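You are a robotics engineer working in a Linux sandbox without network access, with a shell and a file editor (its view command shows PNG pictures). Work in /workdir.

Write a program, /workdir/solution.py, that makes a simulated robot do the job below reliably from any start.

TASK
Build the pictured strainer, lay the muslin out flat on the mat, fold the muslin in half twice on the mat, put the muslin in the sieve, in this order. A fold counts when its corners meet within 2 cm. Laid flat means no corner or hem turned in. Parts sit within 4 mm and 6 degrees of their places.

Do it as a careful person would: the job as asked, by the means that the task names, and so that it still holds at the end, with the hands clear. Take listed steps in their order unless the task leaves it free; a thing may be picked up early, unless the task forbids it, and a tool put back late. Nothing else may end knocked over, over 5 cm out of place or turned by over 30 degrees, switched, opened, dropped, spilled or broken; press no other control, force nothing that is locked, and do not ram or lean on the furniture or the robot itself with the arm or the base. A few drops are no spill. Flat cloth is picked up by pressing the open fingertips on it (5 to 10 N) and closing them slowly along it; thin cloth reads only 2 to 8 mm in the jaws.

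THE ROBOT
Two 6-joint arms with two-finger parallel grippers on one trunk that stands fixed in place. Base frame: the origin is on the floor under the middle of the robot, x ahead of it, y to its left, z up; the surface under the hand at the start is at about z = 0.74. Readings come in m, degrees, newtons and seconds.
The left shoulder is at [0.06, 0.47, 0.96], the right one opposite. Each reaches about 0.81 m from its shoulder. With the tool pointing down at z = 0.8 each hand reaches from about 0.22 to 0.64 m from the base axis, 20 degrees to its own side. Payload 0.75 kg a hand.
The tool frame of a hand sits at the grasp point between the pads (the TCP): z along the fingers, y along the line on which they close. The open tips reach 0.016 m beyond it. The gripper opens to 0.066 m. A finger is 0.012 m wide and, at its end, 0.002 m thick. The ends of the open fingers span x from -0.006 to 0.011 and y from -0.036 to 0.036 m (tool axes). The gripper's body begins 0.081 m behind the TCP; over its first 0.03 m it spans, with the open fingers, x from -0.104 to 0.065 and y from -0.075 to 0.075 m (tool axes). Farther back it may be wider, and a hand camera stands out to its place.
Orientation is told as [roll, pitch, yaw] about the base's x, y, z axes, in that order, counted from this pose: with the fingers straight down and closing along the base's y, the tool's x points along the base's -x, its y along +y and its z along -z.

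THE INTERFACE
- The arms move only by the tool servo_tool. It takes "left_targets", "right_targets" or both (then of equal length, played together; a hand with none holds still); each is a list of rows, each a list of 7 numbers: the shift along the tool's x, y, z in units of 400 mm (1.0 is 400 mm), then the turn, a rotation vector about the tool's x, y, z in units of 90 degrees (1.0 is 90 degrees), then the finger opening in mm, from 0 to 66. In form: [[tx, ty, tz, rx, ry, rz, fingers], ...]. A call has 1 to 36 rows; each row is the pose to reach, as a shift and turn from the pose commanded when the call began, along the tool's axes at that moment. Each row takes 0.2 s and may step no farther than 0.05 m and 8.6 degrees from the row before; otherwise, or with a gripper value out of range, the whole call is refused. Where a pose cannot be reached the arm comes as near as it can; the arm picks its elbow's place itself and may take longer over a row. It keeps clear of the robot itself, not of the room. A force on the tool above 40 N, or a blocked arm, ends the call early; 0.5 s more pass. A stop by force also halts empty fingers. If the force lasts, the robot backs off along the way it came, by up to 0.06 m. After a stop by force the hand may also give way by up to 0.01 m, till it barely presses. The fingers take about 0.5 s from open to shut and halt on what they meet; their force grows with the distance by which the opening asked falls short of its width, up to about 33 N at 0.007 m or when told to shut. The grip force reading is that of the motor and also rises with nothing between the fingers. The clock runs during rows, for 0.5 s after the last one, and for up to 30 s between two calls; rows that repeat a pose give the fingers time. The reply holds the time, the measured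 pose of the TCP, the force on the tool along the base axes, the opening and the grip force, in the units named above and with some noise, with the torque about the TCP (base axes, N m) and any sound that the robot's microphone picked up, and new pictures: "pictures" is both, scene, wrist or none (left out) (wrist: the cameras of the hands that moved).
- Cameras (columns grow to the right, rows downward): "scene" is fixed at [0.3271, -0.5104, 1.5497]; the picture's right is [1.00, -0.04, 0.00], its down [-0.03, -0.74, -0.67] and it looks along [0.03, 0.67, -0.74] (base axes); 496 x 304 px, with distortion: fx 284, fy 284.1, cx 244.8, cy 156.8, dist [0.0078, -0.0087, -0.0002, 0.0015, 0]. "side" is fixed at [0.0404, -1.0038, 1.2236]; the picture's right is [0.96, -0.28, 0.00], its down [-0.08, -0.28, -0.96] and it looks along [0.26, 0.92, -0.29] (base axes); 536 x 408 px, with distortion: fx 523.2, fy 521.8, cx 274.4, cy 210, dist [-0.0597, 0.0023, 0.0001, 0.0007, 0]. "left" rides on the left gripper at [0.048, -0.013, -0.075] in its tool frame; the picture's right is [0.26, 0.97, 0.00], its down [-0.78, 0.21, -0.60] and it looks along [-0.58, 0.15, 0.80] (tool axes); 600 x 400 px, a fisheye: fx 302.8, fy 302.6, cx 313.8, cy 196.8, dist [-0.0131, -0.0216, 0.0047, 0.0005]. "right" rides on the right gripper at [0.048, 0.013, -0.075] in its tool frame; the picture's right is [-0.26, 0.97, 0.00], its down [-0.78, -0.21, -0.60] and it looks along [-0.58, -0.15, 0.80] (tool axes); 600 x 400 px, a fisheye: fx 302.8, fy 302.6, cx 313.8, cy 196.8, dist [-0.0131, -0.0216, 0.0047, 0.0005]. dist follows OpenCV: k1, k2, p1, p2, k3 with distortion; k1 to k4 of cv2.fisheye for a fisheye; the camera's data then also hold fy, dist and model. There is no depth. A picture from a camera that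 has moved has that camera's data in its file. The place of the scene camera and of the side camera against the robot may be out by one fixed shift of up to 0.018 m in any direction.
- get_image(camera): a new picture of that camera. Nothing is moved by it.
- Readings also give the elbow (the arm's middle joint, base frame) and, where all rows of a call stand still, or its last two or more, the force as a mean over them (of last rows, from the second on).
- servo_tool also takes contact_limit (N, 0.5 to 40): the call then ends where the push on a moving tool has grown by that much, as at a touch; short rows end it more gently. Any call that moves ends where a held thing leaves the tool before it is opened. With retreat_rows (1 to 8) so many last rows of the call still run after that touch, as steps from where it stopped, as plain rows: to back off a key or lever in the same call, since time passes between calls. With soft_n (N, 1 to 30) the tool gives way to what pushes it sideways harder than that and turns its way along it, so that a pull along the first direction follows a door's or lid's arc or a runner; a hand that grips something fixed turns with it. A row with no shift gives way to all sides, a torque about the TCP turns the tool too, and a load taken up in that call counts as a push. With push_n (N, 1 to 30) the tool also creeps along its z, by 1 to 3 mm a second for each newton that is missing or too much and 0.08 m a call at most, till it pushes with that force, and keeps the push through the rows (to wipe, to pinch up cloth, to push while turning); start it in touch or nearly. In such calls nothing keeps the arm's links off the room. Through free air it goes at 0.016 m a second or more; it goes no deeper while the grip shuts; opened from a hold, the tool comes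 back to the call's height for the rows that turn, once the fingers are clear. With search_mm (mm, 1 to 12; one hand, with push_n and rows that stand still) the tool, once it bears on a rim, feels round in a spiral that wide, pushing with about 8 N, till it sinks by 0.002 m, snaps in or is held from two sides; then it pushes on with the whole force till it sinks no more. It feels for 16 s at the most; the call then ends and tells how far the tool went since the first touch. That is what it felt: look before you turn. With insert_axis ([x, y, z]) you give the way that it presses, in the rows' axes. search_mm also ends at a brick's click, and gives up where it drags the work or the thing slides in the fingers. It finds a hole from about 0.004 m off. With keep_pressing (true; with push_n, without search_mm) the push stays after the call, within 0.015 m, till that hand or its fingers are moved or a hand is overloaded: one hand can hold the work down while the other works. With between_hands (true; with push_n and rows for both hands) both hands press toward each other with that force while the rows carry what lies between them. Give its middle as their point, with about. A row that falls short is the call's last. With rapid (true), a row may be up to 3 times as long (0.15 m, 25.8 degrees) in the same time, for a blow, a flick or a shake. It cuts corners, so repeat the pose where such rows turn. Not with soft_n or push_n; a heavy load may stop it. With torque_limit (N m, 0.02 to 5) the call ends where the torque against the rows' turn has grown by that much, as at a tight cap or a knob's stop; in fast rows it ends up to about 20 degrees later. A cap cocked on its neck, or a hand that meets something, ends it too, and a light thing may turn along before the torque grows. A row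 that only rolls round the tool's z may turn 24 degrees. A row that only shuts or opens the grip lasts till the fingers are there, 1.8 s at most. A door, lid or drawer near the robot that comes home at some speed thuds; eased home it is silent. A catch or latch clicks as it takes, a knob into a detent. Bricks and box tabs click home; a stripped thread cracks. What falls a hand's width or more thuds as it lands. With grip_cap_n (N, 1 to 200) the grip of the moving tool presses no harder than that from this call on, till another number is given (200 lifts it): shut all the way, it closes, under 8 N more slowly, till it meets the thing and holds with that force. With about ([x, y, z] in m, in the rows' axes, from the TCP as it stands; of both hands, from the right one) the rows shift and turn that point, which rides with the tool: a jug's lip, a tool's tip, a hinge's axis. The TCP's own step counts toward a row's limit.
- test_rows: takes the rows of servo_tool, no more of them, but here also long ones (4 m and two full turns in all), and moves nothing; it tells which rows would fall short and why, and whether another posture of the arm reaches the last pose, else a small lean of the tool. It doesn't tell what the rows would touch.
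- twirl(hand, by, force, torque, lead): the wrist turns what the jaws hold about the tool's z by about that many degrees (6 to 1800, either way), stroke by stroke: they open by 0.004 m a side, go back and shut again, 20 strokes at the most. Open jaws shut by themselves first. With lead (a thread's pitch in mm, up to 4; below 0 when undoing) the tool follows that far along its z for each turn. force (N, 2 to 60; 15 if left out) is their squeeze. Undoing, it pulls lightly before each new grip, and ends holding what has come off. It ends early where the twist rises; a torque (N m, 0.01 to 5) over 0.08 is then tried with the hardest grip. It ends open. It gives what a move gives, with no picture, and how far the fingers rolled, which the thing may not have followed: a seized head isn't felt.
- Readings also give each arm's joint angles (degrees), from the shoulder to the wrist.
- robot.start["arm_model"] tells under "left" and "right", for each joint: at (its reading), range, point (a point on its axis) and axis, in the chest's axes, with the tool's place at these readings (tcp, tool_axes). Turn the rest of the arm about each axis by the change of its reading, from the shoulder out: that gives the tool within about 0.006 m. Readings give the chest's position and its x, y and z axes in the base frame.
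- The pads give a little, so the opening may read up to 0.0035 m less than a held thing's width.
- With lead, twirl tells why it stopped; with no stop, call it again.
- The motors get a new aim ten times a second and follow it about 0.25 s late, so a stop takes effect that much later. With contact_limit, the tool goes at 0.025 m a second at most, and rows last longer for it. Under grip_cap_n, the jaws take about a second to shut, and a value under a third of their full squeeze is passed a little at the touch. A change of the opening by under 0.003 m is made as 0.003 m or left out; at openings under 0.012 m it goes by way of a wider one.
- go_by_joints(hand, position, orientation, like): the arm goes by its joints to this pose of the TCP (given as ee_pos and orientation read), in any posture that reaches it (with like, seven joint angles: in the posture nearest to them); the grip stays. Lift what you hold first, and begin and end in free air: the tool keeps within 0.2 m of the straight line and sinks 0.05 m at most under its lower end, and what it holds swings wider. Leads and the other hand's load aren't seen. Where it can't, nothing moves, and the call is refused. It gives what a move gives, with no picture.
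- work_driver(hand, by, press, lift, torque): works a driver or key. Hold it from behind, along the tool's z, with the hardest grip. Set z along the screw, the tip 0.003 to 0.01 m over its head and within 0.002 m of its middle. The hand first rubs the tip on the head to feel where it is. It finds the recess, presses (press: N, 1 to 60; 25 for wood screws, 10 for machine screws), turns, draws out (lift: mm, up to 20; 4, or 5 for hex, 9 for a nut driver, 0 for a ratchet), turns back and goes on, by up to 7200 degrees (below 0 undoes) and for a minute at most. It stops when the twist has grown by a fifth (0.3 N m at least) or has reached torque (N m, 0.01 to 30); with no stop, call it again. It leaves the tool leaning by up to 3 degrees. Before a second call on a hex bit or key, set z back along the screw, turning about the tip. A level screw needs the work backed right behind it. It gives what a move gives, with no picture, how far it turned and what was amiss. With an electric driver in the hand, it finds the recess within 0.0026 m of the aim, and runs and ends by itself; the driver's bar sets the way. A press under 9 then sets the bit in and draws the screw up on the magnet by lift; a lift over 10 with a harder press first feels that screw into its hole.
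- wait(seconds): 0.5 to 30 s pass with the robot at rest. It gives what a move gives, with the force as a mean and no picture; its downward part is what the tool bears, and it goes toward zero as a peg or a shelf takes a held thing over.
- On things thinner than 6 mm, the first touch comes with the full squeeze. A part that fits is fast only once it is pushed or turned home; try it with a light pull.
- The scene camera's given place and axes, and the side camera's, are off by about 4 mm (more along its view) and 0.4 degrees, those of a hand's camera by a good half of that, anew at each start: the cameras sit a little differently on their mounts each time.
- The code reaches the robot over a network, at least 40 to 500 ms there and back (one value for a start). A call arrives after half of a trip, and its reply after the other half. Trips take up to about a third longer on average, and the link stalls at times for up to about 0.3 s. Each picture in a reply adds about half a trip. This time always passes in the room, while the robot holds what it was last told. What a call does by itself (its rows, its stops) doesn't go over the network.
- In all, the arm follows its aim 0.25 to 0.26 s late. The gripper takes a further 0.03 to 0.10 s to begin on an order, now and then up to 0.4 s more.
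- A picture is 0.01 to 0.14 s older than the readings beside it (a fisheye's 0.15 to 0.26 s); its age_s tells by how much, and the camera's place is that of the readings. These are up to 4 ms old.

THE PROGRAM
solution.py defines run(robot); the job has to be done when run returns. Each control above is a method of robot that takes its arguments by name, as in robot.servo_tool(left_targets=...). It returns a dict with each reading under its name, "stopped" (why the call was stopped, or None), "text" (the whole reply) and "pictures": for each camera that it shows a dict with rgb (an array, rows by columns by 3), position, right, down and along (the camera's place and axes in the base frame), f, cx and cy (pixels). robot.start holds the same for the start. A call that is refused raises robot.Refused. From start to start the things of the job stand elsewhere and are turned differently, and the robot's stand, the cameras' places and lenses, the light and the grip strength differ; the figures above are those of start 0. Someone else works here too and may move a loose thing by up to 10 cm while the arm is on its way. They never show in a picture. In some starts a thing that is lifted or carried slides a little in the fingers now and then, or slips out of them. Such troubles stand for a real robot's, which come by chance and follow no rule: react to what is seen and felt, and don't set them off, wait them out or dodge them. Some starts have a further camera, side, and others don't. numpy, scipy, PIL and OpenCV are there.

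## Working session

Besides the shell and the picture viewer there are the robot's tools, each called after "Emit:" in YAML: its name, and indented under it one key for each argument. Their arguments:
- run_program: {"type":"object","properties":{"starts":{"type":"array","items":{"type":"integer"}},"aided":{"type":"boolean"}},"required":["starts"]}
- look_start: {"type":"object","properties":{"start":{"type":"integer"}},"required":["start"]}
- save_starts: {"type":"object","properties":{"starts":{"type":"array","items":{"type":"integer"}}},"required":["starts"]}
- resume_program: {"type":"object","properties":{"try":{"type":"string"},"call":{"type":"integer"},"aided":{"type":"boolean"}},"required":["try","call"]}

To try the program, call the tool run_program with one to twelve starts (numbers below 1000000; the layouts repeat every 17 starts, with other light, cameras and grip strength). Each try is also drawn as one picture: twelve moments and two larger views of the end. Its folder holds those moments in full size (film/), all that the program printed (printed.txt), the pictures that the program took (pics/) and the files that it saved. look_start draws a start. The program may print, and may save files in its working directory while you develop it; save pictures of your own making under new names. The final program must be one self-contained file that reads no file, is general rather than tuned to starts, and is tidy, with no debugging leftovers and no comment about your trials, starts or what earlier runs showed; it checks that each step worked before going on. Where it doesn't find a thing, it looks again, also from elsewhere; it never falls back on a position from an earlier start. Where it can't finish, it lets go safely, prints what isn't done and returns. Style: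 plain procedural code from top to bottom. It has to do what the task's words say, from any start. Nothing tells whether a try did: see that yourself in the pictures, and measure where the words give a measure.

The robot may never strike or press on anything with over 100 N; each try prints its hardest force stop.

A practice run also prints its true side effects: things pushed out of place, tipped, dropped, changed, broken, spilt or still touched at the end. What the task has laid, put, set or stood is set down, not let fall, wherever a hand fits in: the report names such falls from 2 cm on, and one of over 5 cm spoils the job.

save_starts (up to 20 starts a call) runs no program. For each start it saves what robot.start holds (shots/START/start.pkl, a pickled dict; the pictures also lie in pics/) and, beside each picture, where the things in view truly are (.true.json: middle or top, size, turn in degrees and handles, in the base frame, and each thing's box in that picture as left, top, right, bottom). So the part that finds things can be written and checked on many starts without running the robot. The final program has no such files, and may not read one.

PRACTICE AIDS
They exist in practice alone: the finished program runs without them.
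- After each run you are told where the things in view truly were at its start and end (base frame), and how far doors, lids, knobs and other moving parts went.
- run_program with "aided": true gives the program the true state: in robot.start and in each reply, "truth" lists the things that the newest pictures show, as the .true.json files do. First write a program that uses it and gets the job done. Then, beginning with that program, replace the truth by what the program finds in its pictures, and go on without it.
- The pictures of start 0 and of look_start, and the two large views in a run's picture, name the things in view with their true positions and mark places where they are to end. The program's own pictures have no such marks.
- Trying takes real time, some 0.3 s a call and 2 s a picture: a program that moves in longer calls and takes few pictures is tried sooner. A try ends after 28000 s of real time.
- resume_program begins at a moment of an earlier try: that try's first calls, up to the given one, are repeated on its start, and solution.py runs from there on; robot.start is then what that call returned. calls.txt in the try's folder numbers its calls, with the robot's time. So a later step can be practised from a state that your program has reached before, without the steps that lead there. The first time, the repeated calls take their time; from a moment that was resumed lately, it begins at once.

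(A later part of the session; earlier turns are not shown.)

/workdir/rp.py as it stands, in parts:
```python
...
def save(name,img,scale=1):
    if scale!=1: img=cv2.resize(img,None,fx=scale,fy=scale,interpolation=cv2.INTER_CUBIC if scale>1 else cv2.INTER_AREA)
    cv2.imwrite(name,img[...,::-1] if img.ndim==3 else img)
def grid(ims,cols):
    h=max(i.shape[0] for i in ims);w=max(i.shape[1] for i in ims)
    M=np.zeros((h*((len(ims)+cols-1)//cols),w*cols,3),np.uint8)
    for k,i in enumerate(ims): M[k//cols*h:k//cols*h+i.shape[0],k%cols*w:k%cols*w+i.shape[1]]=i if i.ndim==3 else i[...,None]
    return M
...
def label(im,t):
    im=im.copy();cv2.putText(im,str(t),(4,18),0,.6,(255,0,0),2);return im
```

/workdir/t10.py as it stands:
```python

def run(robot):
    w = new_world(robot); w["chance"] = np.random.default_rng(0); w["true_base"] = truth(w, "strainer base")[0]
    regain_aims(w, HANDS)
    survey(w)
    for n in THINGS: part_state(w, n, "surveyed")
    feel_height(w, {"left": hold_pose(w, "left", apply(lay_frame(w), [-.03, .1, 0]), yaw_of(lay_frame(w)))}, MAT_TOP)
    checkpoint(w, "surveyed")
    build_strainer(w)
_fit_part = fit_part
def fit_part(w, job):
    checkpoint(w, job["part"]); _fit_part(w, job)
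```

```bash
cd /workdir && python3 s7.py 023 026; ls runs/026_start5 runs/026_start5/pics | head -80 | tr '\n' ' '; python3 -c "
from rp import *
ims=[]
for k in (0,5,6,8,9):
    f=glob.glob('runs/026_start%d/snaps.png'%k)
    if f: ims.append(label(cv2.imread(f[0])[:220,:880,::-1],k))
save('v/a.png',grid(ims,2))"
```

```text
023_start0 stay [1, 0] move [2, 3] (u outward along strip, v toward the open side)
    seen1 0.5 [(3, 1, 1), (-3, -1, 3), (-238, 0, 7), (-233, 0, 10)] spread 242
    down2 0.34 [(3, 1, 1), (-6, 2, 3), (-189, 24, 1), (-13, 1, 12)] spread 194
    seen2 0.35 [(3, 1, 1), (-6, 2, 3), (-190, 25, 1), (-12, -2, 12)] spread 195
    down2 0.32 [(-352, -226, 7), (-276, -287, -3), (-482, -270, 1), (-337, -229, 39)] spread 206
023_start1 stay [0, 3] move [1, 2] (u outward along strip, v toward the open side)
    seen1 0.49 [(2, 0, 1), (-2, 0, 2), (-223, -4, 3), (-241, 4, 15)] spread 244
    down2 0.29 [(2, 0, 1), (-16, 1, 2), (-142, 23, 16), (1, -21, 13)] spread 151
    seen2 0.31 [(2, 0, 1), (-16, 1, 2), (-145, 23, 12), (4, -15, 1)] spread 155
    down2 0.31 [(-408, -159, 1), (-337, -235, 7), (-528, -188, 24), (-341, -188, 28)] spread 197
023_start3 stay [0, 3] move [1, 2] (u outward along strip, v toward the open side)
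    seen1 0.51 [(-1, -2, 8), (1, 2, 10), (-225, -7, 1), (-241, 7, 10)] spread 242
    down2 0.24 [(-2, -2, 9), (-9, 6, 6), (-15, -16, 16), (1, -7, 36)] spread 34
    seen2 0.25 [(-1, -2, 7), (-9, 6, 7), (-15, -15, 16), (21, -8, 22)] spread 38
    down2 0.26 [(-467, -97, 10), (-401, -195, 6), (-473, -121, 19), (-404, -134, -3)] spread 118
023_start4 stay [3, 0] move [1, 2] (u outward along strip, v toward the open side)
    seen1 0.49 [(-8, 1, 3), (8, -1, 8), (-221, -5, 0), (-237, 5, 10)] spread 245
    down2 0.25 [(-9, 1, 2), (8, -2, 9), (-25, -7, 18), (-6, -3, 27)] spread 34
    seen2 0.26 [(-9, 1, 1), (9, -1, 7), (-17, -5, 18), (8, -1, 16)] spread 29
    down2 0.2 [(-452, -18, 1), (-434, -14, 4), (-446, -45, 8), (-442, -2, 13)] spread 43
023_start5 stay [2, 1] move [3, 0] (u outward along strip, v toward the open side)
    seen1 0.5 [(6, 1, 1), (-6, -1, 5), (-229, -5, 5), (-239, 5, 9)] spread 245
    down2 0.25 [(6, 1, 1), (-3, 3, 5), (-6, -4, 10), (4, 0, 30)] spread 29
    seen2 0.27 [(6, 1, 1), (-3, 3, 2), (-6, -1, 4), (19, 3, 3)] spread 26
    down2 0.22 [(246, -231, 1), (244, -237, 3), (241, -238, 5), (258, -237, 2)] spread 17
023_start6 stay [3, 0] move [2, 1] (u outward along strip, v toward the open side)
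    seen1 0.49 [(5, 0, 1), (-5, 0, 3), (-241, 3, 1), (-244, -3, 3)] spread 249
    down2 0.34 [(5, 0, 1), (-6, 0, 3), (-152, 43, 7), (-23, -11, 30)] spread 163
    seen2 0.34 [(5, 0, 1), (-5, 0, 3), (-152, 44, 6), (-2, -5, 8)] spread 163
    down2 0.32 [(-354, -190, 36), (-322, -277, 1), (-511, -93, 21), (-324, -197, 16)] spread 264
023_start7 stay [0, 1] move [2, 3] (u outward along strip, v toward the open side)
    seen1 0.52 [(12, 4, 3), (-12, -4, 3), (-241, -14, 1), (-228, 14, 1)] spread 253
    down2 0.26 [(13, 6, 2), (-12, -4, 1), (-16, -25, 12), (10, 2, 15)] spread 44
    seen2 0.26 [(13, 5, 2), (-12, -4, 2), (-1, -29, 19), (11, 6, 12)] spread 40
    down2 0.23 [(198, -99, 1), (178, -127, 1), (196, -135, 24), (204, -108, 9)] spread 43
023_start8 stay [2, 1] move [3, 0] (u outward along strip, v toward the open side)
    seen1 0.5 [(4, 7, 9), (-4, -7, 22), (-238, 1, 1), (-237, -1, 5)] spread 242
    down2 0.32 [(3, 6, 11), (0, -4, 17), (-161, 33, 12), (-6, -4, 12)] spread 167
    seen2 0.35 [(3, 6, 11), (0, -6, 18), (-172, 32, 1), (-13, 3, 12)] spread 178
    down2 0.38 [(-390, -179, 23), (-258, -264, -3), (-518, -258, 32), (-350, -164, 12)] spread 262
023_start9 stay [0, 1] move [3, 2] (u outward along strip, v toward the open side)
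    seen1 0.49 [(3, 1, 3), (-3, -1, 8), (-227, -7, 0), (-223, 7, 4)] spread 230
    down2 0.25 [(3, 1, 2), (-2, -1, 8), (-38, -19, 14), (-14, -1, 16)] spread 48
    seen2 0.25 [(4, 2, 2), (-1, -1, 6), (-20, -13, 20), (-5, 0, 11)] spread 34
    down2 0.22 [(237, -58, 2), (241, -59, 9), (209, -65, 20), (225, -53, 11)] spread 34
023_start10 stay [0, 3] move [2, 1] (u outward along strip, v toward the open side)
    seen1 0.51 [(1, 0, 1), (-1, 0, 7), (-240, 7, 1), (-232, -7, 3)] spread 241
    down2 0.33 [(1, 0, 1), (-4, 1, 8), (-14, -10, 26), (-171, 13, 10)] spread 173
    seen2 0.33 [(1, 0, 1), (-5, 1, 8), (-6, -11, 12), (-171, 13, 9)] spread 172
    down2 0.26 [(-413, -189, 31), (-368, -181, -3), (-390, -194, 3), (-528, -122, 4)] spread 170
023_start11 stay [2, 1] move [0, 3] (u outward along strip, v toward the open side)
    seen1 0.5 [(-5, 0, 9), (5, 0, 17), (-234, 9, 4), (-221, -9, 15)] spread 239
    down2 0.34 [(-6, 0, 9), (2, 0, 21), (-14, -4, 23), (-166, 5, 2)] spread 169
    seen2 0.35 [(-5, 0, 9), (3, 0, 19), (-13, -2, 13), (-166, 5, 2)] spread 170
    down2 0.34 [(-395, -92, 10), (-328, -210, 21), (-349, -144, 39), (-499, -115, 0)] spread 196
026_start0 stay [3, 0] move [1, 2] (u outward along strip, v toward the open side)
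    seen1 0.51 [(0, -2, 0), (0, 2, 14), (-237, 0, 2), (-243, 0, 3)] spread 243
    down2 0.32 [(0, -3, 0), (-5, 5, 12), (-48, -38, 8), (-140, 41, 1)] spread 147
    seen2 0.32 [(1, -4, 0), (-5, 6, 13), (-46, -43, 12), (-139, 41, 1)] spread 146
    down2 0.3 [(-368, -251, 8), (-305, -241, -3), (-309, -259, 5), (-507, -268, 1)] spread 204
026_start5 stay [0, 1] move [3, 2] (u outward along strip, v toward the open side)
    seen1 0.5 [(2, 3, 1), (-2, -3, 17), (-239, -1, 0), (-240, 1, 1)] spread 242
    down2 0.33 [(2, 4, 1), (-3, -5, 19), (-164, 33, 3), (-11, -1, 26)] spread 169
    seen2 0.33 [(2, 4, 1), (-2, -3, 17), (-164, 32, 3), (-2, -1, 21)] spread 169
    down2 0.27 [(274, -256, 1), (254, -333, 4), (158, -248, 0), (291, -312, 30)] spread 150
026_start7 stay [1, 0] move [3, 2] (u outward along strip, v toward the open side)
    seen1 0.5 [(-8, -8, 4), (8, 8, 5), (-223, 6, 1), (-239, -6, 7)] spread 248
    down2 0.34 [(-8, -8, 2), (9, 7, 7), (-7, -8, 25), (-143, 40, 1)] spread 156
    seen2 0.35 [(-8, -8, 2), (8, 7, 9), (6, -7, 19), (-143, 40, 1)] spread 157
    down2 0.24 [(-419, -128, 5), (-353, -89, 1), (-406, -106, 0), (-436, -111, 1)] spread 86
026_start8 stay [0, 1] move [3, 2] (u outward along strip, v toward the open side)
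    seen1 0.49 [(8, -1, 1), (-8, 1, 17), (-237, 0, 1), (-236, 0, 11)] spread 245
    down2 0.25 [(9, -2, 1), (-1, 2, 16), (-4, 5, 25), (2, 2, 30)] spread 30
    seen2 0.26 [(9, -1, 1), (7, 3, 5), (5, 4, 16), (14, 7, 3)] spread 17
    down2 0.25 [(-405, -168, 1), (-378, -176, 9), (-392, -154, 12), (-366, -168, 1)] spread 39
026_start9 stay [0, 3] move [2, 1] (u outward along strip, v toward the open side)
    seen1 0.53 [(8, -10, 2), (-8, 10, 10), (-244, -1, 1), (-224, 1, 11)] spread 252
    down2 0.27 [(9, -9, 3), (-8, 10, 9), (-10, 2, 28), (-3, 3, 5)] spread 33
    seen2 0.27 [(9, -9, 3), (-8, 10, 9), (-3, 7, 21), (-4, 5, 4)] spread 27
    down2 0.22 [(-385, -63, 1), (-416, -70, 0), (-386, -54, 23), (-390, -52, 5)] spread 41
runs/026_start5: calls.txt ck_010.pkl ck_026.pkl ck_040.pkl ck_054.pkl ck_069.pkl ck_070.pkl ck_083.pkl ck_095.pkl film film.png log.pkl log.txt map_011.png map_027.png map_041.png map_070.png map_083.png map_095.png pics printed.txt snaps.png solution.py  runs/026_start5/pics: 000_left.json 000_left.png 000_right.json 000_right.png 000_scene.json 000_scene.png 000_side.json 000_side.png 003_left.json 003_left.png 003_right.json 003_right.png 005_left.json 005_left.png 005_right.json 005_right.png 015_left.json 015_left.png 015_right.json 015_right.png 038_left.json 038_left.png 038_right.json 038_right.png 058_left.json 058_left.png 058_right.json 058_right.png 077_left.json 077_left.png 077_right.json 077_right.png 096_left.json 096_left.png 096_right.json 096_right.png 112_left.json 112_left.png 112_right.json 112_right.png 120_right.json 120_right.png 126_left.json 126_left.png 126_right.json 126_right.png 135_left.json 135_left.png 142_scene.json 142_scene.png 
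```

View /workdir/v/a.png

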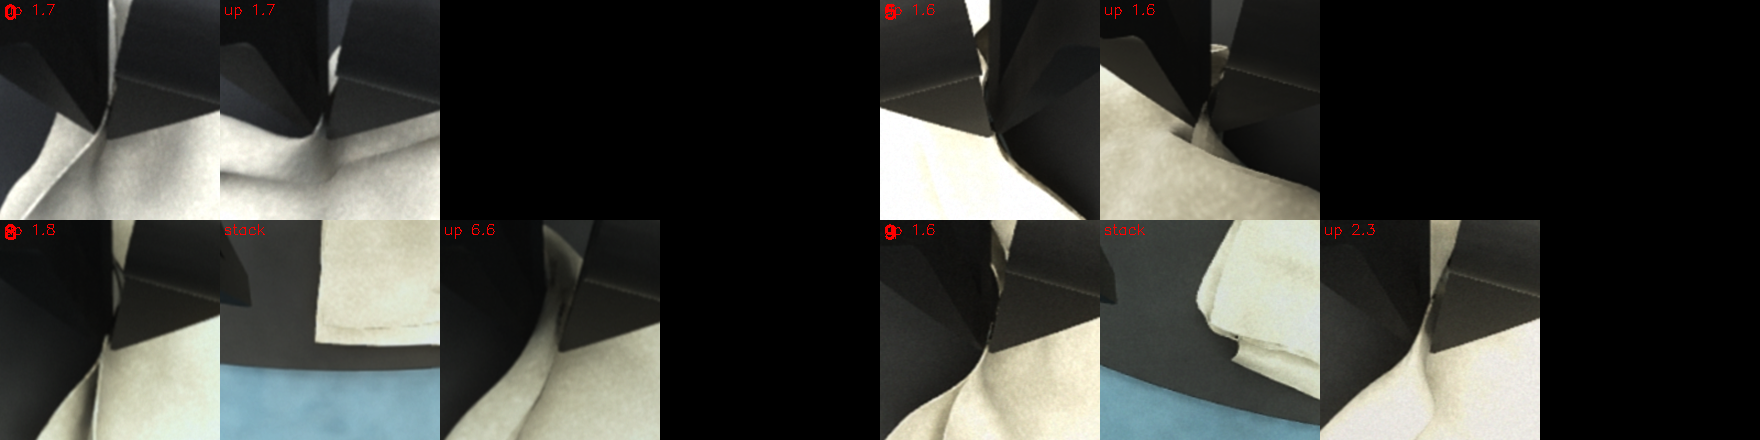

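```bash
cd /workdir && ./mk t10.py
```

```text
(no output)
```

Emit:
run_program:
  starts: [0,1,2,3,4,5,6,7,8,9]
  aided: true

```text
start 0: the program ran to its end; ended at 220 s after 82 calls; force stops 0; side effects: none; picture: runs/027_start0/film.png
truly, at the start (base frame, m): strainer base middle [0.333, 0.348, 0.748], turned -89.0 degrees; drip dish middle [0.591, 0.543, 0.76], turned -85.0 degrees; catch can middle [0.506, 0.571, 0.774], turned -85.0 degrees; strainer post middle [0.512, 0.687, 0.81], turned -85.0 degrees; strainer post middle [0.516, 0.642, 0.81], turned -85.0 degrees; strainer post middle [0.571, 0.692, 0.81], turned -85.0 degrees; strainer post middle [0.575, 0.647, 0.81], turned -85.0 degrees; tin hopper middle [0.332, 0.662, 0.784], turned -89.0 degrees; sieve middle [0.544, 0.368, 0.757], turned -97.0 degrees; muslin middle [0.555, -0.253, 0.754], its own corners [[0.544, -0.183, 0.741], [0.49, -0.228, 0.741], [0.584, -0.291, 0.767], [0.629, -0.221, 0.741]], 22% lying open; mat top [0.409, 0.009, 0.744], turned -74.0 degrees; sieve top [0.544, 0.368, 0.744], turned -97.0 degrees; mat middle [0.409, 0.009, 0.742], turned -74.0 degrees; hopper board middle [0.332, 0.662, 0.772], turned -89.0 degrees; leg board middle [0.549, 0.605, 0.75], turned -85.0 degrees
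truly, at the end (base frame, m): strainer base middle [0.334, 0.348, 0.748], turned -89.0 degrees; drip dish middle [0.335, 0.349, 0.756], turned -75.0 degrees; catch can middle [0.506, 0.571, 0.774], turned -85.0 degrees; strainer post middle [0.512, 0.687, 0.81], turned -85.0 degrees; strainer post middle [0.516, 0.642, 0.81], turned -85.0 degrees; strainer post middle [0.571, 0.692, 0.81], turned -85.0 degrees; strainer post middle [0.575, 0.647, 0.81], turned -85.0 degrees; tin hopper middle [0.332, 0.662, 0.784], turned -89.0 degrees; sieve middle [0.544, 0.368, 0.757], turned -97.0 degrees; muslin middle [0.555, -0.253, 0.754], its own corners [[0.544, -0.183, 0.741], [0.49, -0.228, 0.741], [0.584, -0.291, 0.767], [0.629, -0.221, 0.741]], 22% lying open; mat top [0.409, 0.009, 0.744], turned -74.0 degrees; sieve top [0.544, 0.368, 0.744], turned -97.0 degrees; hopper board middle [0.332, 0.662, 0.772], turned -89.0 degrees; leg board middle [0.549, 0.605, 0.75], turned -85.0 degrees; mat middle [0.409, 0.009, 0.742], turned -74.0 degrees
": 0.006})
    ~~~~~~~~^^^^^^^^^^^^^^^^^^^^^^^^^^^^^^^^^^^^^^^^^^^^^^^^^^^^^^^^^^^^^^^^^^^^^^^^
  File "solution.py", line 2093, in fit_part
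    checkpoint(w, job["part"]); _fit_part(w, job)
                                ~~~~~~~~~^^^^^^^^
  File "solution.py", line 1340, in fit_part
    raise GiveUp("the %s does not sit in its place" % name)
<run_path>.GiveUp: the dish does not sit in its place

wall 448 cpu 43 olution.py", line 1340, in fit_part
    raise GiveUp("the %s does not sit in its place" % name)
<run_path>.GiveUp: the dish does not sit in its place

start 1: the program ran to its end; ended at 247 s after 100 calls; force stops 0; side effects: none; picture: runs/027_start1/film.png
truly, at the start (base frame, m): strainer base middle [0.338, 0.353, 0.748], turned -87.0 degrees; drip dish middle [0.583, 0.548, 0.76], turned -91.0 degrees; catch can middle [0.502, 0.585, 0.774], turned -91.0 degrees; strainer post middle [0.521, 0.7, 0.81], turned -91.0 degrees; strainer post middle [0.52, 0.655, 0.81], turned -91.0 degrees; strainer post middle [0.581, 0.699, 0.81], turned -91.0 degrees; strainer post middle [0.58, 0.654, 0.81], turned -91.0 degrees; tin hopper middle [0.335, 0.661, 0.784], turned -85.0 degrees; sieve middle [0.57, 0.355, 0.757], turned -97.0 degrees; muslin middle [0.555, -0.253, 0.754], its own corners [[0.544, -0.183, 0.741], [0.49, -0.228, 0.741], [0.584, -0.291, 0.767], [0.629, -0.221, 0.741]], 22% lying open; mat top [0.404, 0.049, 0.744], turned -87.0 degrees; sieve top [0.57, 0.355, 0.744], turned -97.0 degrees; mat middle [0.404, 0.049, 0.742], turned -87.0 degrees; hopper board middle [0.335, 0.661, 0.772], turned -85.0 degrees; leg board middle [0.549, 0.614, 0.75], turned -91.0 degrees
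truly, at the end (base frame, m): strainer base middle [0.338, 0.352, 0.748], turned -87.0 degrees; drip dish middle [0.338, 0.353, 0.756], turned -95.0 degrees; catch can middle [0.502, 0.585, 0.774], turned -91.0 degrees; strainer post middle [0.521, 0.7, 0.81], turned -91.0 degrees; strainer post middle [0.52, 0.655, 0.81], turned -91.0 degrees; strainer post middle [0.581, 0.699, 0.81], turned -91.0 degrees; strainer post middle [0.58, 0.654, 0.81], turned -91.0 degrees; tin hopper middle [0.335, 0.661, 0.784], turned -85.0 degrees; sieve middle [0.57, 0.355, 0.757], turned -97.0 degrees; muslin middle [0.555, -0.253, 0.754], its own corners [[0.544, -0.183, 0.741], [0.49, -0.228, 0.741], [0.584, -0.291, 0.767], [0.629, -0.221, 0.741]], 22% lying open; mat top [0.404, 0.049, 0.744], turned -87.0 degrees; sieve top [0.57, 0.355, 0.744], turned -97.0 degrees; mat middle [0.404, 0.049, 0.742], turned -87.0 degrees; hopper board middle [0.335, 0.661, 0.772], turned -85.0 degrees; leg board middle [0.549, 0.614, 0.75], turned -91.0 degrees
": 0.006})
    ~~~~~~~~^^^^^^^^^^^^^^^^^^^^^^^^^^^^^^^^^^^^^^^^^^^^^^^^^^^^^^^^^^^^^^^^^^^^^^^^
  File "solution.py", line 2093, in fit_part
    checkpoint(w, job["part"]); _fit_part(w, job)
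                                ~~~~~~~~~^^^^^^^^
  File "solution.py", line 1340, in fit_part
    raise GiveUp("the %s does not sit in its place" % name)
<run_path>.GiveUp: the dish does not sit in its place

wall 534 cpu 41 olution.py", line 1340, in fit_part
    raise GiveUp("the %s does not sit in its place" % name)
<run_path>.GiveUp: the dish does not sit in its place

start 2: the program ran to its end; ended at 221 s after 90 calls; force stops 0; side effects: none; picture: runs/027_start2/film.png
truly, at the start (base frame, m): strainer base middle [0.298, 0.404, 0.748], turned -93.0 degrees; drip dish middle [0.596, 0.55, 0.76], turned -85.0 degrees; catch can middle [0.511, 0.578, 0.774], turned -85.0 degrees; strainer post middle [0.517, 0.694, 0.81], turned -85.0 degrees; strainer post middle [0.521, 0.649, 0.81], turned -85.0 degrees; strainer post middle [0.577, 0.699, 0.81], turned -85.0 degrees; strainer post middle [0.581, 0.654, 0.81], turned -85.0 degrees; tin hopper middle [0.342, 0.697, 0.784], turned -93.0 degrees; sieve middle [0.535, 0.376, 0.757], turned -98.0 degrees; muslin middle [0.555, -0.253, 0.754], its own corners [[0.544, -0.183, 0.741], [0.49, -0.228, 0.741], [0.584, -0.291, 0.767], [0.629, -0.221, 0.741]], 22% lying open; mat top [0.41, 0.046, 0.744], turned -109.0 degrees; sieve top [0.535, 0.376, 0.744], turned -98.0 degrees; mat middle [0.41, 0.046, 0.742], turned -109.0 degrees; hopper board middle [0.342, 0.697, 0.772], turned -93.0 degrees; yellow t-shirt middle [0.542, 0.881, 0.773], its own corners (two of the hem, then the upper outer ends) [[0.557, 0.925, 0.741], [0.562, 0.87, 0.741], [0.561, 0.782, 0.741], [0.491, 0.926, 0.741]], the middle of its top edge [0.54, 0.851, 0.797], 19% lying open
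truly, at the end (base frame, m): strainer base middle [0.298, 0.404, 0.748], turned -93.0 degrees; drip dish middle [0.298, 0.405, 0.756], turned -75.0 degrees; catch can middle [0.511, 0.578, 0.774], turned -85.0 degrees; strainer post middle [0.517, 0.694, 0.81], turned -85.0 degrees; strainer post middle [0.521, 0.649, 0.81], turned -85.0 degrees; strainer post middle [0.577, 0.699, 0.81], turned -85.0 degrees; strainer post middle [0.581, 0.654, 0.81], turned -85.0 degrees; tin hopper middle [0.342, 0.697, 0.784], turned -93.0 degrees; sieve middle [0.535, 0.376, 0.757], turned -98.0 degrees; muslin middle [0.555, -0.253, 0.754], its own corners [[0.544, -0.183, 0.741], [0.49, -0.228, 0.741], [0.584, -0.291, 0.767], [0.629, -0.221, 0.741]], 22% lying open; mat top [0.41, 0.046, 0.744], turned -109.0 degrees; sieve top [0.535, 0.376, 0.744], turned -98.0 degrees; hopper board middle [0.342, 0.697, 0.772], turned -93.0 degrees; mat middle [0.41, 0.046, 0.742], turned -109.0 degrees; leg board middle [0.554, 0.612, 0.75], turned -85.0 degrees
": 0.006})
    ~~~~~~~~^^^^^^^^^^^^^^^^^^^^^^^^^^^^^^^^^^^^^^^^^^^^^^^^^^^^^^^^^^^^^^^^^^^^^^^^
  File "solution.py", line 2093, in fit_part
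    checkpoint(w, job["part"]); _fit_part(w, job)
                                ~~~~~~~~~^^^^^^^^
  File "solution.py", line 1340, in fit_part
    raise GiveUp("the %s does not sit in its place" % name)
<run_path>.GiveUp: the dish does not sit in its place

wall 492 cpu 41 olution.py", line 1340, in fit_part
    raise GiveUp("the %s does not sit in its place" % name)
<run_path>.GiveUp: the dish does not sit in its place

start 3: the program ran to its end; ended at 290 s after 87 calls; force stops 0; side effects: none; picture: runs/027_start3/film.png
truly, at the start (base frame, m): strainer base middle [0.322, 0.379, 0.748], turned -101.0 degrees; drip dish middle [0.576, 0.545, 0.76], turned -90.0 degrees; catch can middle [0.494, 0.58, 0.774], turned -90.0 degrees; strainer post middle [0.51, 0.695, 0.81], turned -90.0 degrees; strainer post middle [0.51, 0.65, 0.81], turned -90.0 degrees; strainer post middle [0.57, 0.695, 0.81], turned -90.0 degrees; strainer post middle [0.57, 0.65, 0.81], turned -90.0 degrees; tin hopper middle [0.322, 0.697, 0.784], turned -91.0 degrees; sieve middle [0.553, 0.385, 0.757], turned -94.0 degrees; muslin middle [0.555, -0.253, 0.754], its own corners [[0.544, -0.183, 0.741], [0.49, -0.228, 0.741], [0.584, -0.291, 0.767], [0.629, -0.221, 0.741]], 22% lying open; mat top [0.428, 0.028, 0.744], turned -97.0 degrees; sieve top [0.553, 0.385, 0.744], turned -94.0 degrees; mat middle [0.428, 0.028, 0.742], turned -97.0 degrees; hopper board middle [0.322, 0.697, 0.772], turned -91.0 degrees; leg board middle [0.54, 0.61, 0.75], turned -90.0 degrees
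truly, at the end (base frame, m): strainer base middle [0.325, 0.384, 0.748], turned -101.0 degrees; drip dish middle [0.328, 0.385, 0.756], turned -76.0 degrees; catch can middle [0.494, 0.58, 0.774], turned -90.0 degrees; strainer post middle [0.51, 0.695, 0.81], turned -90.0 degrees; strainer post middle [0.51, 0.65, 0.81], turned -90.0 degrees; strainer post middle [0.57, 0.695, 0.81], turned -90.0 degrees; strainer post middle [0.57, 0.65, 0.81], turned -90.0 degrees; tin hopper middle [0.322, 0.697, 0.784], turned -91.0 degrees; sieve middle [0.553, 0.385, 0.757], turned -94.0 degrees; muslin middle [0.555, -0.253, 0.754], its own corners [[0.544, -0.183, 0.741], [0.49, -0.228, 0.741], [0.584, -0.291, 0.767], [0.629, -0.221, 0.741]], 22% lying open; mat top [0.428, 0.028, 0.744], turned -97.0 degrees; sieve top [0.553, 0.385, 0.744], turned -94.0 degrees; mat middle [0.428, 0.028, 0.742], turned -97.0 degrees; leaflet middle [0.827, 0.335, 0.873], turned -111.0 degrees; leg board middle [0.54, 0.61, 0.75], turned -90.0 degrees
^^^^^^^^^^^^^^^^
  File "solution.py", line 2093, in fit_part
    checkpoint(w, job["part"]); _fit_part(w, job)
                                ~~~~~~~~~^^^^^^^^
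  File "solution.py", line 1337, in fit_part
    find_again(w, name)
    ~~~~~~~~~~^^^^^^^^^
  File "solution.py", line 1090, in find_again
    raise GiveUp("cannot find the %s again" % name)
<run_path>.GiveUp: cannot find the dish again

wall 580 cpu 63 ^^^^
  File "solution.py", line 1090, in find_again
    raise GiveUp("cannot find the %s again" % name)
<run_path>.GiveUp: cannot find the dish again

start 4: the program ran to its end; ended at 220 s after 88 calls; force stops 0; side effects: none; picture: runs/027_start4/film.png
truly, at the start (base frame, m): strainer base middle [0.309, 0.37, 0.748], turned -89.0 degrees; drip dish middle [0.579, 0.554, 0.76], turned -90.0 degrees; catch can middle [0.497, 0.589, 0.774], turned -90.0 degrees; strainer post middle [0.513, 0.704, 0.81], turned -90.0 degrees; strainer post middle [0.513, 0.659, 0.81], turned -90.0 degrees; strainer post middle [0.573, 0.704, 0.81], turned -90.0 degrees; strainer post middle [0.573, 0.659, 0.81], turned -90.0 degrees; tin hopper middle [0.344, 0.689, 0.784], turned -92.0 degrees; sieve middle [0.535, 0.37, 0.757], turned -85.0 degrees; muslin middle [0.555, -0.253, 0.754], its own corners [[0.544, -0.183, 0.741], [0.49, -0.228, 0.741], [0.584, -0.291, 0.767], [0.629, -0.221, 0.741]], 22% lying open; mat top [0.417, 0.051, 0.744], turned -101.0 degrees; sieve top [0.535, 0.37, 0.744], turned -85.0 degrees; mat middle [0.417, 0.051, 0.742], turned -101.0 degrees; leg board middle [0.543, 0.619, 0.75], turned -90.0 degrees; hopper board middle [0.344, 0.689, 0.772], turned -92.0 degrees
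truly, at the end (base frame, m): strainer base middle [0.308, 0.371, 0.748], turned -89.0 degrees; drip dish middle [0.308, 0.371, 0.756], turned -79.0 degrees; catch can middle [0.497, 0.589, 0.774], turned -90.0 degrees; strainer post middle [0.513, 0.704, 0.81], turned -90.0 degrees; strainer post middle [0.513, 0.659, 0.81], turned -90.0 degrees; strainer post middle [0.573, 0.704, 0.81], turned -90.0 degrees; strainer post middle [0.573, 0.659, 0.81], turned -90.0 degrees; tin hopper middle [0.344, 0.689, 0.784], turned -92.0 degrees; sieve middle [0.535, 0.37, 0.757], turned -85.0 degrees; muslin middle [0.555, -0.253, 0.754], its own corners [[0.544, -0.183, 0.741], [0.49, -0.228, 0.741], [0.584, -0.291, 0.767], [0.629, -0.221, 0.741]], 22% lying open; mat top [0.417, 0.051, 0.744], turned -101.0 degrees; sieve top [0.535, 0.37, 0.744], turned -85.0 degrees; mat middle [0.417, 0.051, 0.742], turned -101.0 degrees; hopper board middle [0.344, 0.689, 0.772], turned -92.0 degrees; leg board middle [0.543, 0.619, 0.75], turned -90.0 degrees
truly, parts that move: gift box right back ear turns from 90 (shut) to 0 (open) degrees: 0 at the start, 0 to 0 on the way, 0 at the end
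": 0.006})
    ~~~~~~~~^^^^^^^^^^^^^^^^^^^^^^^^^^^^^^^^^^^^^^^^^^^^^^^^^^^^^^^^^^^^^^^^^^^^^^^^
  File "solution.py", line 2093, in fit_part
    checkpoint(w, job["part"]); _fit_part(w, job)
                                ~~~~~~~~~^^^^^^^^
  File "solution.py", line 1340, in fit_part
    raise GiveUp("the %s does not sit in its place" % name)
<run_path>.GiveUp: the dish does not sit in its place

wall 478 cpu 47 olution.py", line 1340, in fit_part
    raise GiveUp("the %s does not sit in its place" % name)
<run_path>.GiveUp: the dish does not sit in its place

start 5: the program ran to its end; ended at 222 s after 84 calls; force stops 0; side effects: none; picture: runs/027_start5/film.png
truly, at the start (base frame, m): strainer base middle [0.332, 0.385, 0.748], turned -89.0 degrees; drip dish middle [0.584, 0.542, 0.76], turned -94.0 degrees; catch can middle [0.504, 0.583, 0.774], turned -94.0 degrees; strainer post middle [0.528, 0.697, 0.81], turned -94.0 degrees; strainer post middle [0.525, 0.652, 0.81], turned -94.0 degrees; strainer post middle [0.588, 0.692, 0.81], turned -94.0 degrees; strainer post middle [0.585, 0.647, 0.81], turned -94.0 degrees; tin hopper middle [0.314, 0.655, 0.784], turned -90.0 degrees; sieve middle [0.532, 0.363, 0.757], turned -87.0 degrees; muslin middle [0.555, -0.253, 0.754], its own corners [[0.544, -0.183, 0.741], [0.49, -0.228, 0.741], [0.584, -0.291, 0.767], [0.629, -0.221, 0.741]], 22% lying open; mat top [0.396, 0.011, 0.744], turned -77.0 degrees; sieve top [0.532, 0.363, 0.744], turned -87.0 degrees; mat middle [0.396, 0.011, 0.742], turned -77.0 degrees; hopper board middle [0.314, 0.655, 0.772], turned -90.0 degrees; yellow t-shirt middle [0.542, 0.881, 0.773], its own corners (two of the hem, then the upper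 outer ends) [[0.557, 0.925, 0.741], [0.562, 0.87, 0.741], [0.561, 0.782, 0.741], [0.491, 0.926, 0.741]], the middle of its top edge [0.54, 0.851, 0.797], 19% lying open
truly, at the end (base frame, m): strainer base middle [0.332, 0.385, 0.748], turned -89.0 degrees; drip dish middle [0.332, 0.386, 0.756], turned -104.0 degrees; catch can middle [0.504, 0.583, 0.774], turned -94.0 degrees; strainer post middle [0.528, 0.697, 0.81], turned -94.0 degrees; strainer post middle [0.525, 0.652, 0.81], turned -94.0 degrees; strainer post middle [0.588, 0.692, 0.81], turned -94.0 degrees; strainer post middle [0.585, 0.647, 0.81], turned -94.0 degrees; tin hopper middle [0.314, 0.655, 0.784], turned -90.0 degrees; sieve middle [0.532, 0.363, 0.757], turned -87.0 degrees; muslin middle [0.555, -0.253, 0.754], its own corners [[0.544, -0.183, 0.741], [0.49, -0.228, 0.741], [0.584, -0.291, 0.767], [0.629, -0.221, 0.741]], 22% lying open; mat top [0.396, 0.011, 0.744], turned -77.0 degrees; sieve top [0.532, 0.363, 0.744], turned -87.0 degrees; hopper board middle [0.314, 0.655, 0.772], turned -90.0 degrees; mat middle [0.396, 0.011, 0.742], turned -77.0 degrees; leg board middle [0.552, 0.61, 0.75], turned -94.0 degrees
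": 0.006})
    ~~~~~~~~^^^^^^^^^^^^^^^^^^^^^^^^^^^^^^^^^^^^^^^^^^^^^^^^^^^^^^^^^^^^^^^^^^^^^^^^
  File "solution.py", line 2093, in fit_part
    checkpoint(w, job["part"]); _fit_part(w, job)
                                ~~~~~~~~~^^^^^^^^
  File "solution.py", line 1340, in fit_part
    raise GiveUp("the %s does not sit in its place" % name)
<run_path>.GiveUp: the dish does not sit in its place

wall 444 cpu 41 olution.py", line 1340, in fit_part
    raise GiveUp("the %s does not sit in its place" % name)
<run_path>.GiveUp: the dish does not sit in its place

start 6: the program ran to its end; ended at 258 s after 88 calls; force stops 0; side effects: none; picture: runs/027_start6/film.png
truly, at the start (base frame, m): strainer base middle [0.317, 0.357, 0.748], turned -92.0 degrees; drip dish middle [0.571, 0.547, 0.76], turned -94.0 degrees; catch can middle [0.492, 0.589, 0.774], turned -94.0 degrees; strainer post middle [0.517, 0.702, 0.81], turned -94.0 degrees; strainer post middle [0.513, 0.657, 0.81], turned -94.0 degrees; strainer post middle [0.577, 0.697, 0.81], turned -94.0 degrees; strainer post middle [0.573, 0.653, 0.81], turned -94.0 degrees; tin hopper middle [0.335, 0.638, 0.784], turned -90.0 degrees; sieve middle [0.534, 0.366, 0.757], turned -75.0 degrees; muslin middle [0.555, -0.253, 0.754], its own corners [[0.544, -0.183, 0.741], [0.49, -0.228, 0.741], [0.584, -0.291, 0.767], [0.629, -0.221, 0.741]], 22% lying open; mat top [0.397, 0.057, 0.744], turned -89.0 degrees; sieve top [0.534, 0.366, 0.744], turned -75.0 degrees; mat middle [0.397, 0.057, 0.742], turned -89.0 degrees; hopper board middle [0.335, 0.638, 0.772], turned -90.0 degrees; leg board middle [0.54, 0.615, 0.75], turned -94.0 degrees
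truly, at the end (base frame, m): strainer base middle [0.317, 0.357, 0.748], turned -92.0 degrees; drip dish middle [0.318, 0.359, 0.756], turned -90.0 degrees; catch can middle [0.492, 0.589, 0.774], turned -94.0 degrees; strainer post middle [0.517, 0.702, 0.81], turned -94.0 degrees; strainer post middle [0.513, 0.657, 0.81], turned -94.0 degrees; strainer post middle [0.577, 0.697, 0.81], turned -94.0 degrees; strainer post middle [0.573, 0.653, 0.81], turned -94.0 degrees; tin hopper middle [0.335, 0.638, 0.784], turned -90.0 degrees; sieve middle [0.534, 0.366, 0.757], turned -75.0 degrees; muslin middle [0.555, -0.253, 0.754], its own corners [[0.544, -0.183, 0.741], [0.49, -0.228, 0.741], [0.584, -0.291, 0.767], [0.629, -0.221, 0.741]], 22% lying open; mat top [0.397, 0.057, 0.744], turned -89.0 degrees; sieve top [0.534, 0.366, 0.744], turned -75.0 degrees; mat middle [0.397, 0.057, 0.742], turned -89.0 degrees; hopper board middle [0.335, 0.638, 0.772], turned -90.0 degrees; leg board middle [0.54, 0.615, 0.75], turned -94.0 degrees
": 0.006})
    ~~~~~~~~^^^^^^^^^^^^^^^^^^^^^^^^^^^^^^^^^^^^^^^^^^^^^^^^^^^^^^^^^^^^^^^^^^^^^^^^
  File "solution.py", line 2093, in fit_part
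    checkpoint(w, job["part"]); _fit_part(w, job)
                                ~~~~~~~~~^^^^^^^^
  File "solution.py", line 1340, in fit_part
    raise GiveUp("the %s does not sit in its place" % name)
<run_path>.GiveUp: the dish does not sit in its place

wall 530 cpu 54 olution.py", line 1340, in fit_part
    raise GiveUp("the %s does not sit in its place" % name)
<run_path>.GiveUp: the dish does not sit in its place

start 7: the program ran to its end; ended at 215 s after 83 calls; force stops 0; side effects: none; picture: runs/027_start7/film.png
truly, at the start (base frame, m): strainer base middle [0.304, 0.397, 0.748], turned -94.0 degrees; drip dish middle [0.576, 0.545, 0.76], turned -90.0 degrees; catch can middle [0.494, 0.58, 0.774], turned -90.0 degrees; strainer post middle [0.51, 0.695, 0.81], turned -90.0 degrees; strainer post middle [0.51, 0.65, 0.81], turned -90.0 degrees; strainer post middle [0.57, 0.695, 0.81], turned -90.0 degrees; strainer post middle [0.57, 0.65, 0.81], turned -90.0 degrees; tin hopper middle [0.308, 0.692, 0.784], turned -86.0 degrees; sieve middle [0.514, 0.369, 0.757], turned -96.0 degrees; muslin middle [0.555, -0.253, 0.754], its own corners [[0.544, -0.183, 0.741], [0.49, -0.228, 0.741], [0.584, -0.291, 0.767], [0.629, -0.221, 0.741]], 22% lying open; mat top [0.42, 0.081, 0.744], turned -88.0 degrees; sieve top [0.514, 0.369, 0.744], turned -96.0 degrees; mat middle [0.42, 0.081, 0.742], turned -88.0 degrees; hopper board middle [0.308, 0.692, 0.772], turned -86.0 degrees; leg board middle [0.54, 0.61, 0.75], turned -90.0 degrees
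truly, at the end (base frame, m): strainer base middle [0.304, 0.39, 0.748], turned -93.0 degrees; drip dish middle [0.305, 0.39, 0.756], turned -86.0 degrees; catch can middle [0.494, 0.58, 0.774], turned -90.0 degrees; strainer post middle [0.51, 0.695, 0.81], turned -90.0 degrees; strainer post middle [0.51, 0.65, 0.81], turned -90.0 degrees; strainer post middle [0.57, 0.695, 0.81], turned -90.0 degrees; strainer post middle [0.57, 0.65, 0.81], turned -90.0 degrees; tin hopper middle [0.308, 0.692, 0.784], turned -86.0 degrees; sieve middle [0.514, 0.369, 0.757], turned -96.0 degrees; muslin middle [0.555, -0.253, 0.754], its own corners [[0.544, -0.183, 0.741], [0.49, -0.228, 0.741], [0.584, -0.291, 0.767], [0.629, -0.221, 0.741]], 22% lying open; mat top [0.42, 0.081, 0.744], turned -88.0 degrees; sieve top [0.514, 0.369, 0.744], turned -96.0 degrees; hopper board middle [0.308, 0.692, 0.772], turned -86.0 degrees; leg board middle [0.54, 0.61, 0.75], turned -90.0 degrees; mat middle [0.42, 0.081, 0.742], turned -88.0 degrees
": 0.006})
    ~~~~~~~~^^^^^^^^^^^^^^^^^^^^^^^^^^^^^^^^^^^^^^^^^^^^^^^^^^^^^^^^^^^^^^^^^^^^^^^^
  File "solution.py", line 2093, in fit_part
    checkpoint(w, job["part"]); _fit_part(w, job)
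                                ~~~~~~~~~^^^^^^^^
  File "solution.py", line 1340, in fit_part
    raise GiveUp("the %s does not sit in its place" % name)
<run_path>.GiveUp: the dish does not sit in its place

wall 462 cpu 44 olution.py", line 1340, in fit_part
    raise GiveUp("the %s does not sit in its place" % name)
<run_path>.GiveUp: the dish does not sit in its place

start 8: the program ran to its end; ended at 222 s after 71 calls; force stops 0; side effects: none; picture: runs/027_start8/film.png
truly, at the start (base frame, m): strainer base middle [0.311, 0.392, 0.748], turned -99.0 degrees; drip dish middle [0.596, 0.557, 0.76], turned -85.0 degrees; catch can middle [0.511, 0.585, 0.774], turned -85.0 degrees; strainer post middle [0.518, 0.701, 0.81], turned -85.0 degrees; strainer post middle [0.522, 0.656, 0.81], turned -85.0 degrees; strainer post middle [0.578, 0.706, 0.81], turned -85.0 degrees; strainer post middle [0.582, 0.661, 0.81], turned -85.0 degrees; tin hopper middle [0.318, 0.679, 0.784], turned -96.0 degrees; sieve middle [0.545, 0.365, 0.757], turned -104.0 degrees; muslin middle [0.555, -0.253, 0.754], its own corners [[0.544, -0.183, 0.741], [0.49, -0.228, 0.741], [0.584, -0.291, 0.767], [0.629, -0.221, 0.741]], 22% lying open; mat top [0.381, 0.051, 0.744], turned -83.0 degrees; sieve top [0.545, 0.365, 0.744], turned -104.0 degrees; mat middle [0.381, 0.051, 0.742], turned -83.0 degrees; hopper board middle [0.318, 0.679, 0.772], turned -96.0 degrees; yellow t-shirt middle [0.542, 0.881, 0.773], its own corners (two of the hem, then the upper outer ends) [[0.557, 0.925, 0.741], [0.562, 0.87, 0.741], [0.561, 0.782, 0.741], [0.491, 0.926, 0.741]], the middle of its top edge [0.54, 0.851, 0.797], 19% lying open
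truly, at the end (base frame, m): strainer base middle [0.311, 0.392, 0.748], turned -99.0 degrees; drip dish middle [0.309, 0.391, 0.756], turned -75.0 degrees; catch can middle [0.511, 0.585, 0.774], turned -85.0 degrees; strainer post middle [0.518, 0.701, 0.81], turned -85.0 degrees; strainer post middle [0.522, 0.656, 0.81], turned -85.0 degrees; strainer post middle [0.578, 0.706, 0.81], turned -85.0 degrees; strainer post middle [0.582, 0.661, 0.81], turned -85.0 degrees; tin hopper middle [0.318, 0.679, 0.784], turned -96.0 degrees; sieve middle [0.545, 0.365, 0.757], turned -104.0 degrees; muslin middle [0.555, -0.253, 0.754], its own corners [[0.544, -0.183, 0.741], [0.49, -0.228, 0.741], [0.584, -0.291, 0.767], [0.629, -0.221, 0.741]], 22% lying open; mat top [0.381, 0.051, 0.744], turned -83.0 degrees; sieve top [0.545, 0.365, 0.744], turned -104.0 degrees; hopper board middle [0.318, 0.679, 0.772], turned -96.0 degrees; leg board middle [0.555, 0.619, 0.75], turned -85.0 degrees
": 0.006})
    ~~~~~~~~^^^^^^^^^^^^^^^^^^^^^^^^^^^^^^^^^^^^^^^^^^^^^^^^^^^^^^^^^^^^^^^^^^^^^^^^
  File "solution.py", line 2093, in fit_part
    checkpoint(w, job["part"]); _fit_part(w, job)
                                ~~~~~~~~~^^^^^^^^
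  File "solution.py", line 1340, in fit_part
    raise GiveUp("the %s does not sit in its place" % name)
<run_path>.GiveUp: the dish does not sit in its place

wall 432 cpu 47 olution.py", line 1340, in fit_part
    raise GiveUp("the %s does not sit in its place" % name)
<run_path>.GiveUp: the dish does not sit in its place

start 9: the program ran to its end; ended at 204 s after 81 calls; force stops 0; side effects: none; picture: runs/027_start9/film.png
truly, at the start (base frame, m): strainer base middle [0.334, 0.371, 0.748], turned -91.0 degrees; drip dish middle [0.575, 0.546, 0.76], turned -89.0 degrees; catch can middle [0.492, 0.58, 0.774], turned -89.0 degrees; strainer post middle [0.507, 0.695, 0.81], turned -89.0 degrees; strainer post middle [0.507, 0.65, 0.81], turned -89.0 degrees; strainer post middle [0.567, 0.696, 0.81], turned -89.0 degrees; strainer post middle [0.567, 0.651, 0.81], turned -89.0 degrees; tin hopper middle [0.324, 0.645, 0.784], turned -79.0 degrees; sieve middle [0.54, 0.351, 0.757], turned -93.0 degrees; muslin middle [0.555, -0.253, 0.754], its own corners [[0.544, -0.183, 0.741], [0.49, -0.228, 0.741], [0.584, -0.291, 0.767], [0.629, -0.221, 0.741]], 22% lying open; mat top [0.424, 0.059, 0.744], turned -97.0 degrees; sieve top [0.54, 0.351, 0.744], turned -93.0 degrees; mat middle [0.424, 0.059, 0.742], turned -97.0 degrees; hopper board middle [0.324, 0.645, 0.772], turned -79.0 degrees; yellow t-shirt middle [0.542, 0.881, 0.773], its own corners (two of the hem, then the upper outer ends) [[0.557, 0.925, 0.741], [0.562, 0.87, 0.741], [0.561, 0.782, 0.741], [0.491, 0.926, 0.741]], the middle of its top edge [0.54, 0.851, 0.797], 19% lying open
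truly, at the end (base frame, m): strainer base middle [0.334, 0.372, 0.748], turned -91.0 degrees; drip dish middle [0.331, 0.375, 0.756], turned -75.0 degrees; catch can middle [0.492, 0.58, 0.774], turned -89.0 degrees; strainer post middle [0.507, 0.695, 0.81], turned -89.0 degrees; strainer post middle [0.507, 0.65, 0.81], turned -89.0 degrees; strainer post middle [0.567, 0.696, 0.81], turned -89.0 degrees; strainer post middle [0.567, 0.651, 0.81], turned -89.0 degrees; tin hopper middle [0.324, 0.645, 0.784], turned -79.0 degrees; sieve middle [0.54, 0.351, 0.757], turned -93.0 degrees; muslin middle [0.555, -0.253, 0.754], its own corners [[0.544, -0.183, 0.741], [0.49, -0.228, 0.741], [0.584, -0.291, 0.767], [0.629, -0.221, 0.741]], 22% lying open; mat top [0.424, 0.059, 0.744], turned -97.0 degrees; sieve top [0.54, 0.351, 0.744], turned -93.0 degrees; hopper board middle [0.324, 0.645, 0.772], turned -79.0 degrees; leg board middle [0.538, 0.61, 0.75], turned -89.0 degrees
": 0.006})
    ~~~~~~~~^^^^^^^^^^^^^^^^^^^^^^^^^^^^^^^^^^^^^^^^^^^^^^^^^^^^^^^^^^^^^^^^^^^^^^^^
  File "solution.py", line 2093, in fit_part
    checkpoint(w, job["part"]); _fit_part(w, job)
                                ~~~~~~~~~^^^^^^^^
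  File "solution.py", line 1340, in fit_part
    raise GiveUp("the %s does not sit in its place" % name)
<run_path>.GiveUp: the dish does not sit in its place

wall 450 cpu 41 olution.py", line 1340, in fit_part
    raise GiveUp("the %s does not sit in its place" % name)
<run_path>.GiveUp: the dish does not sit in its place
```

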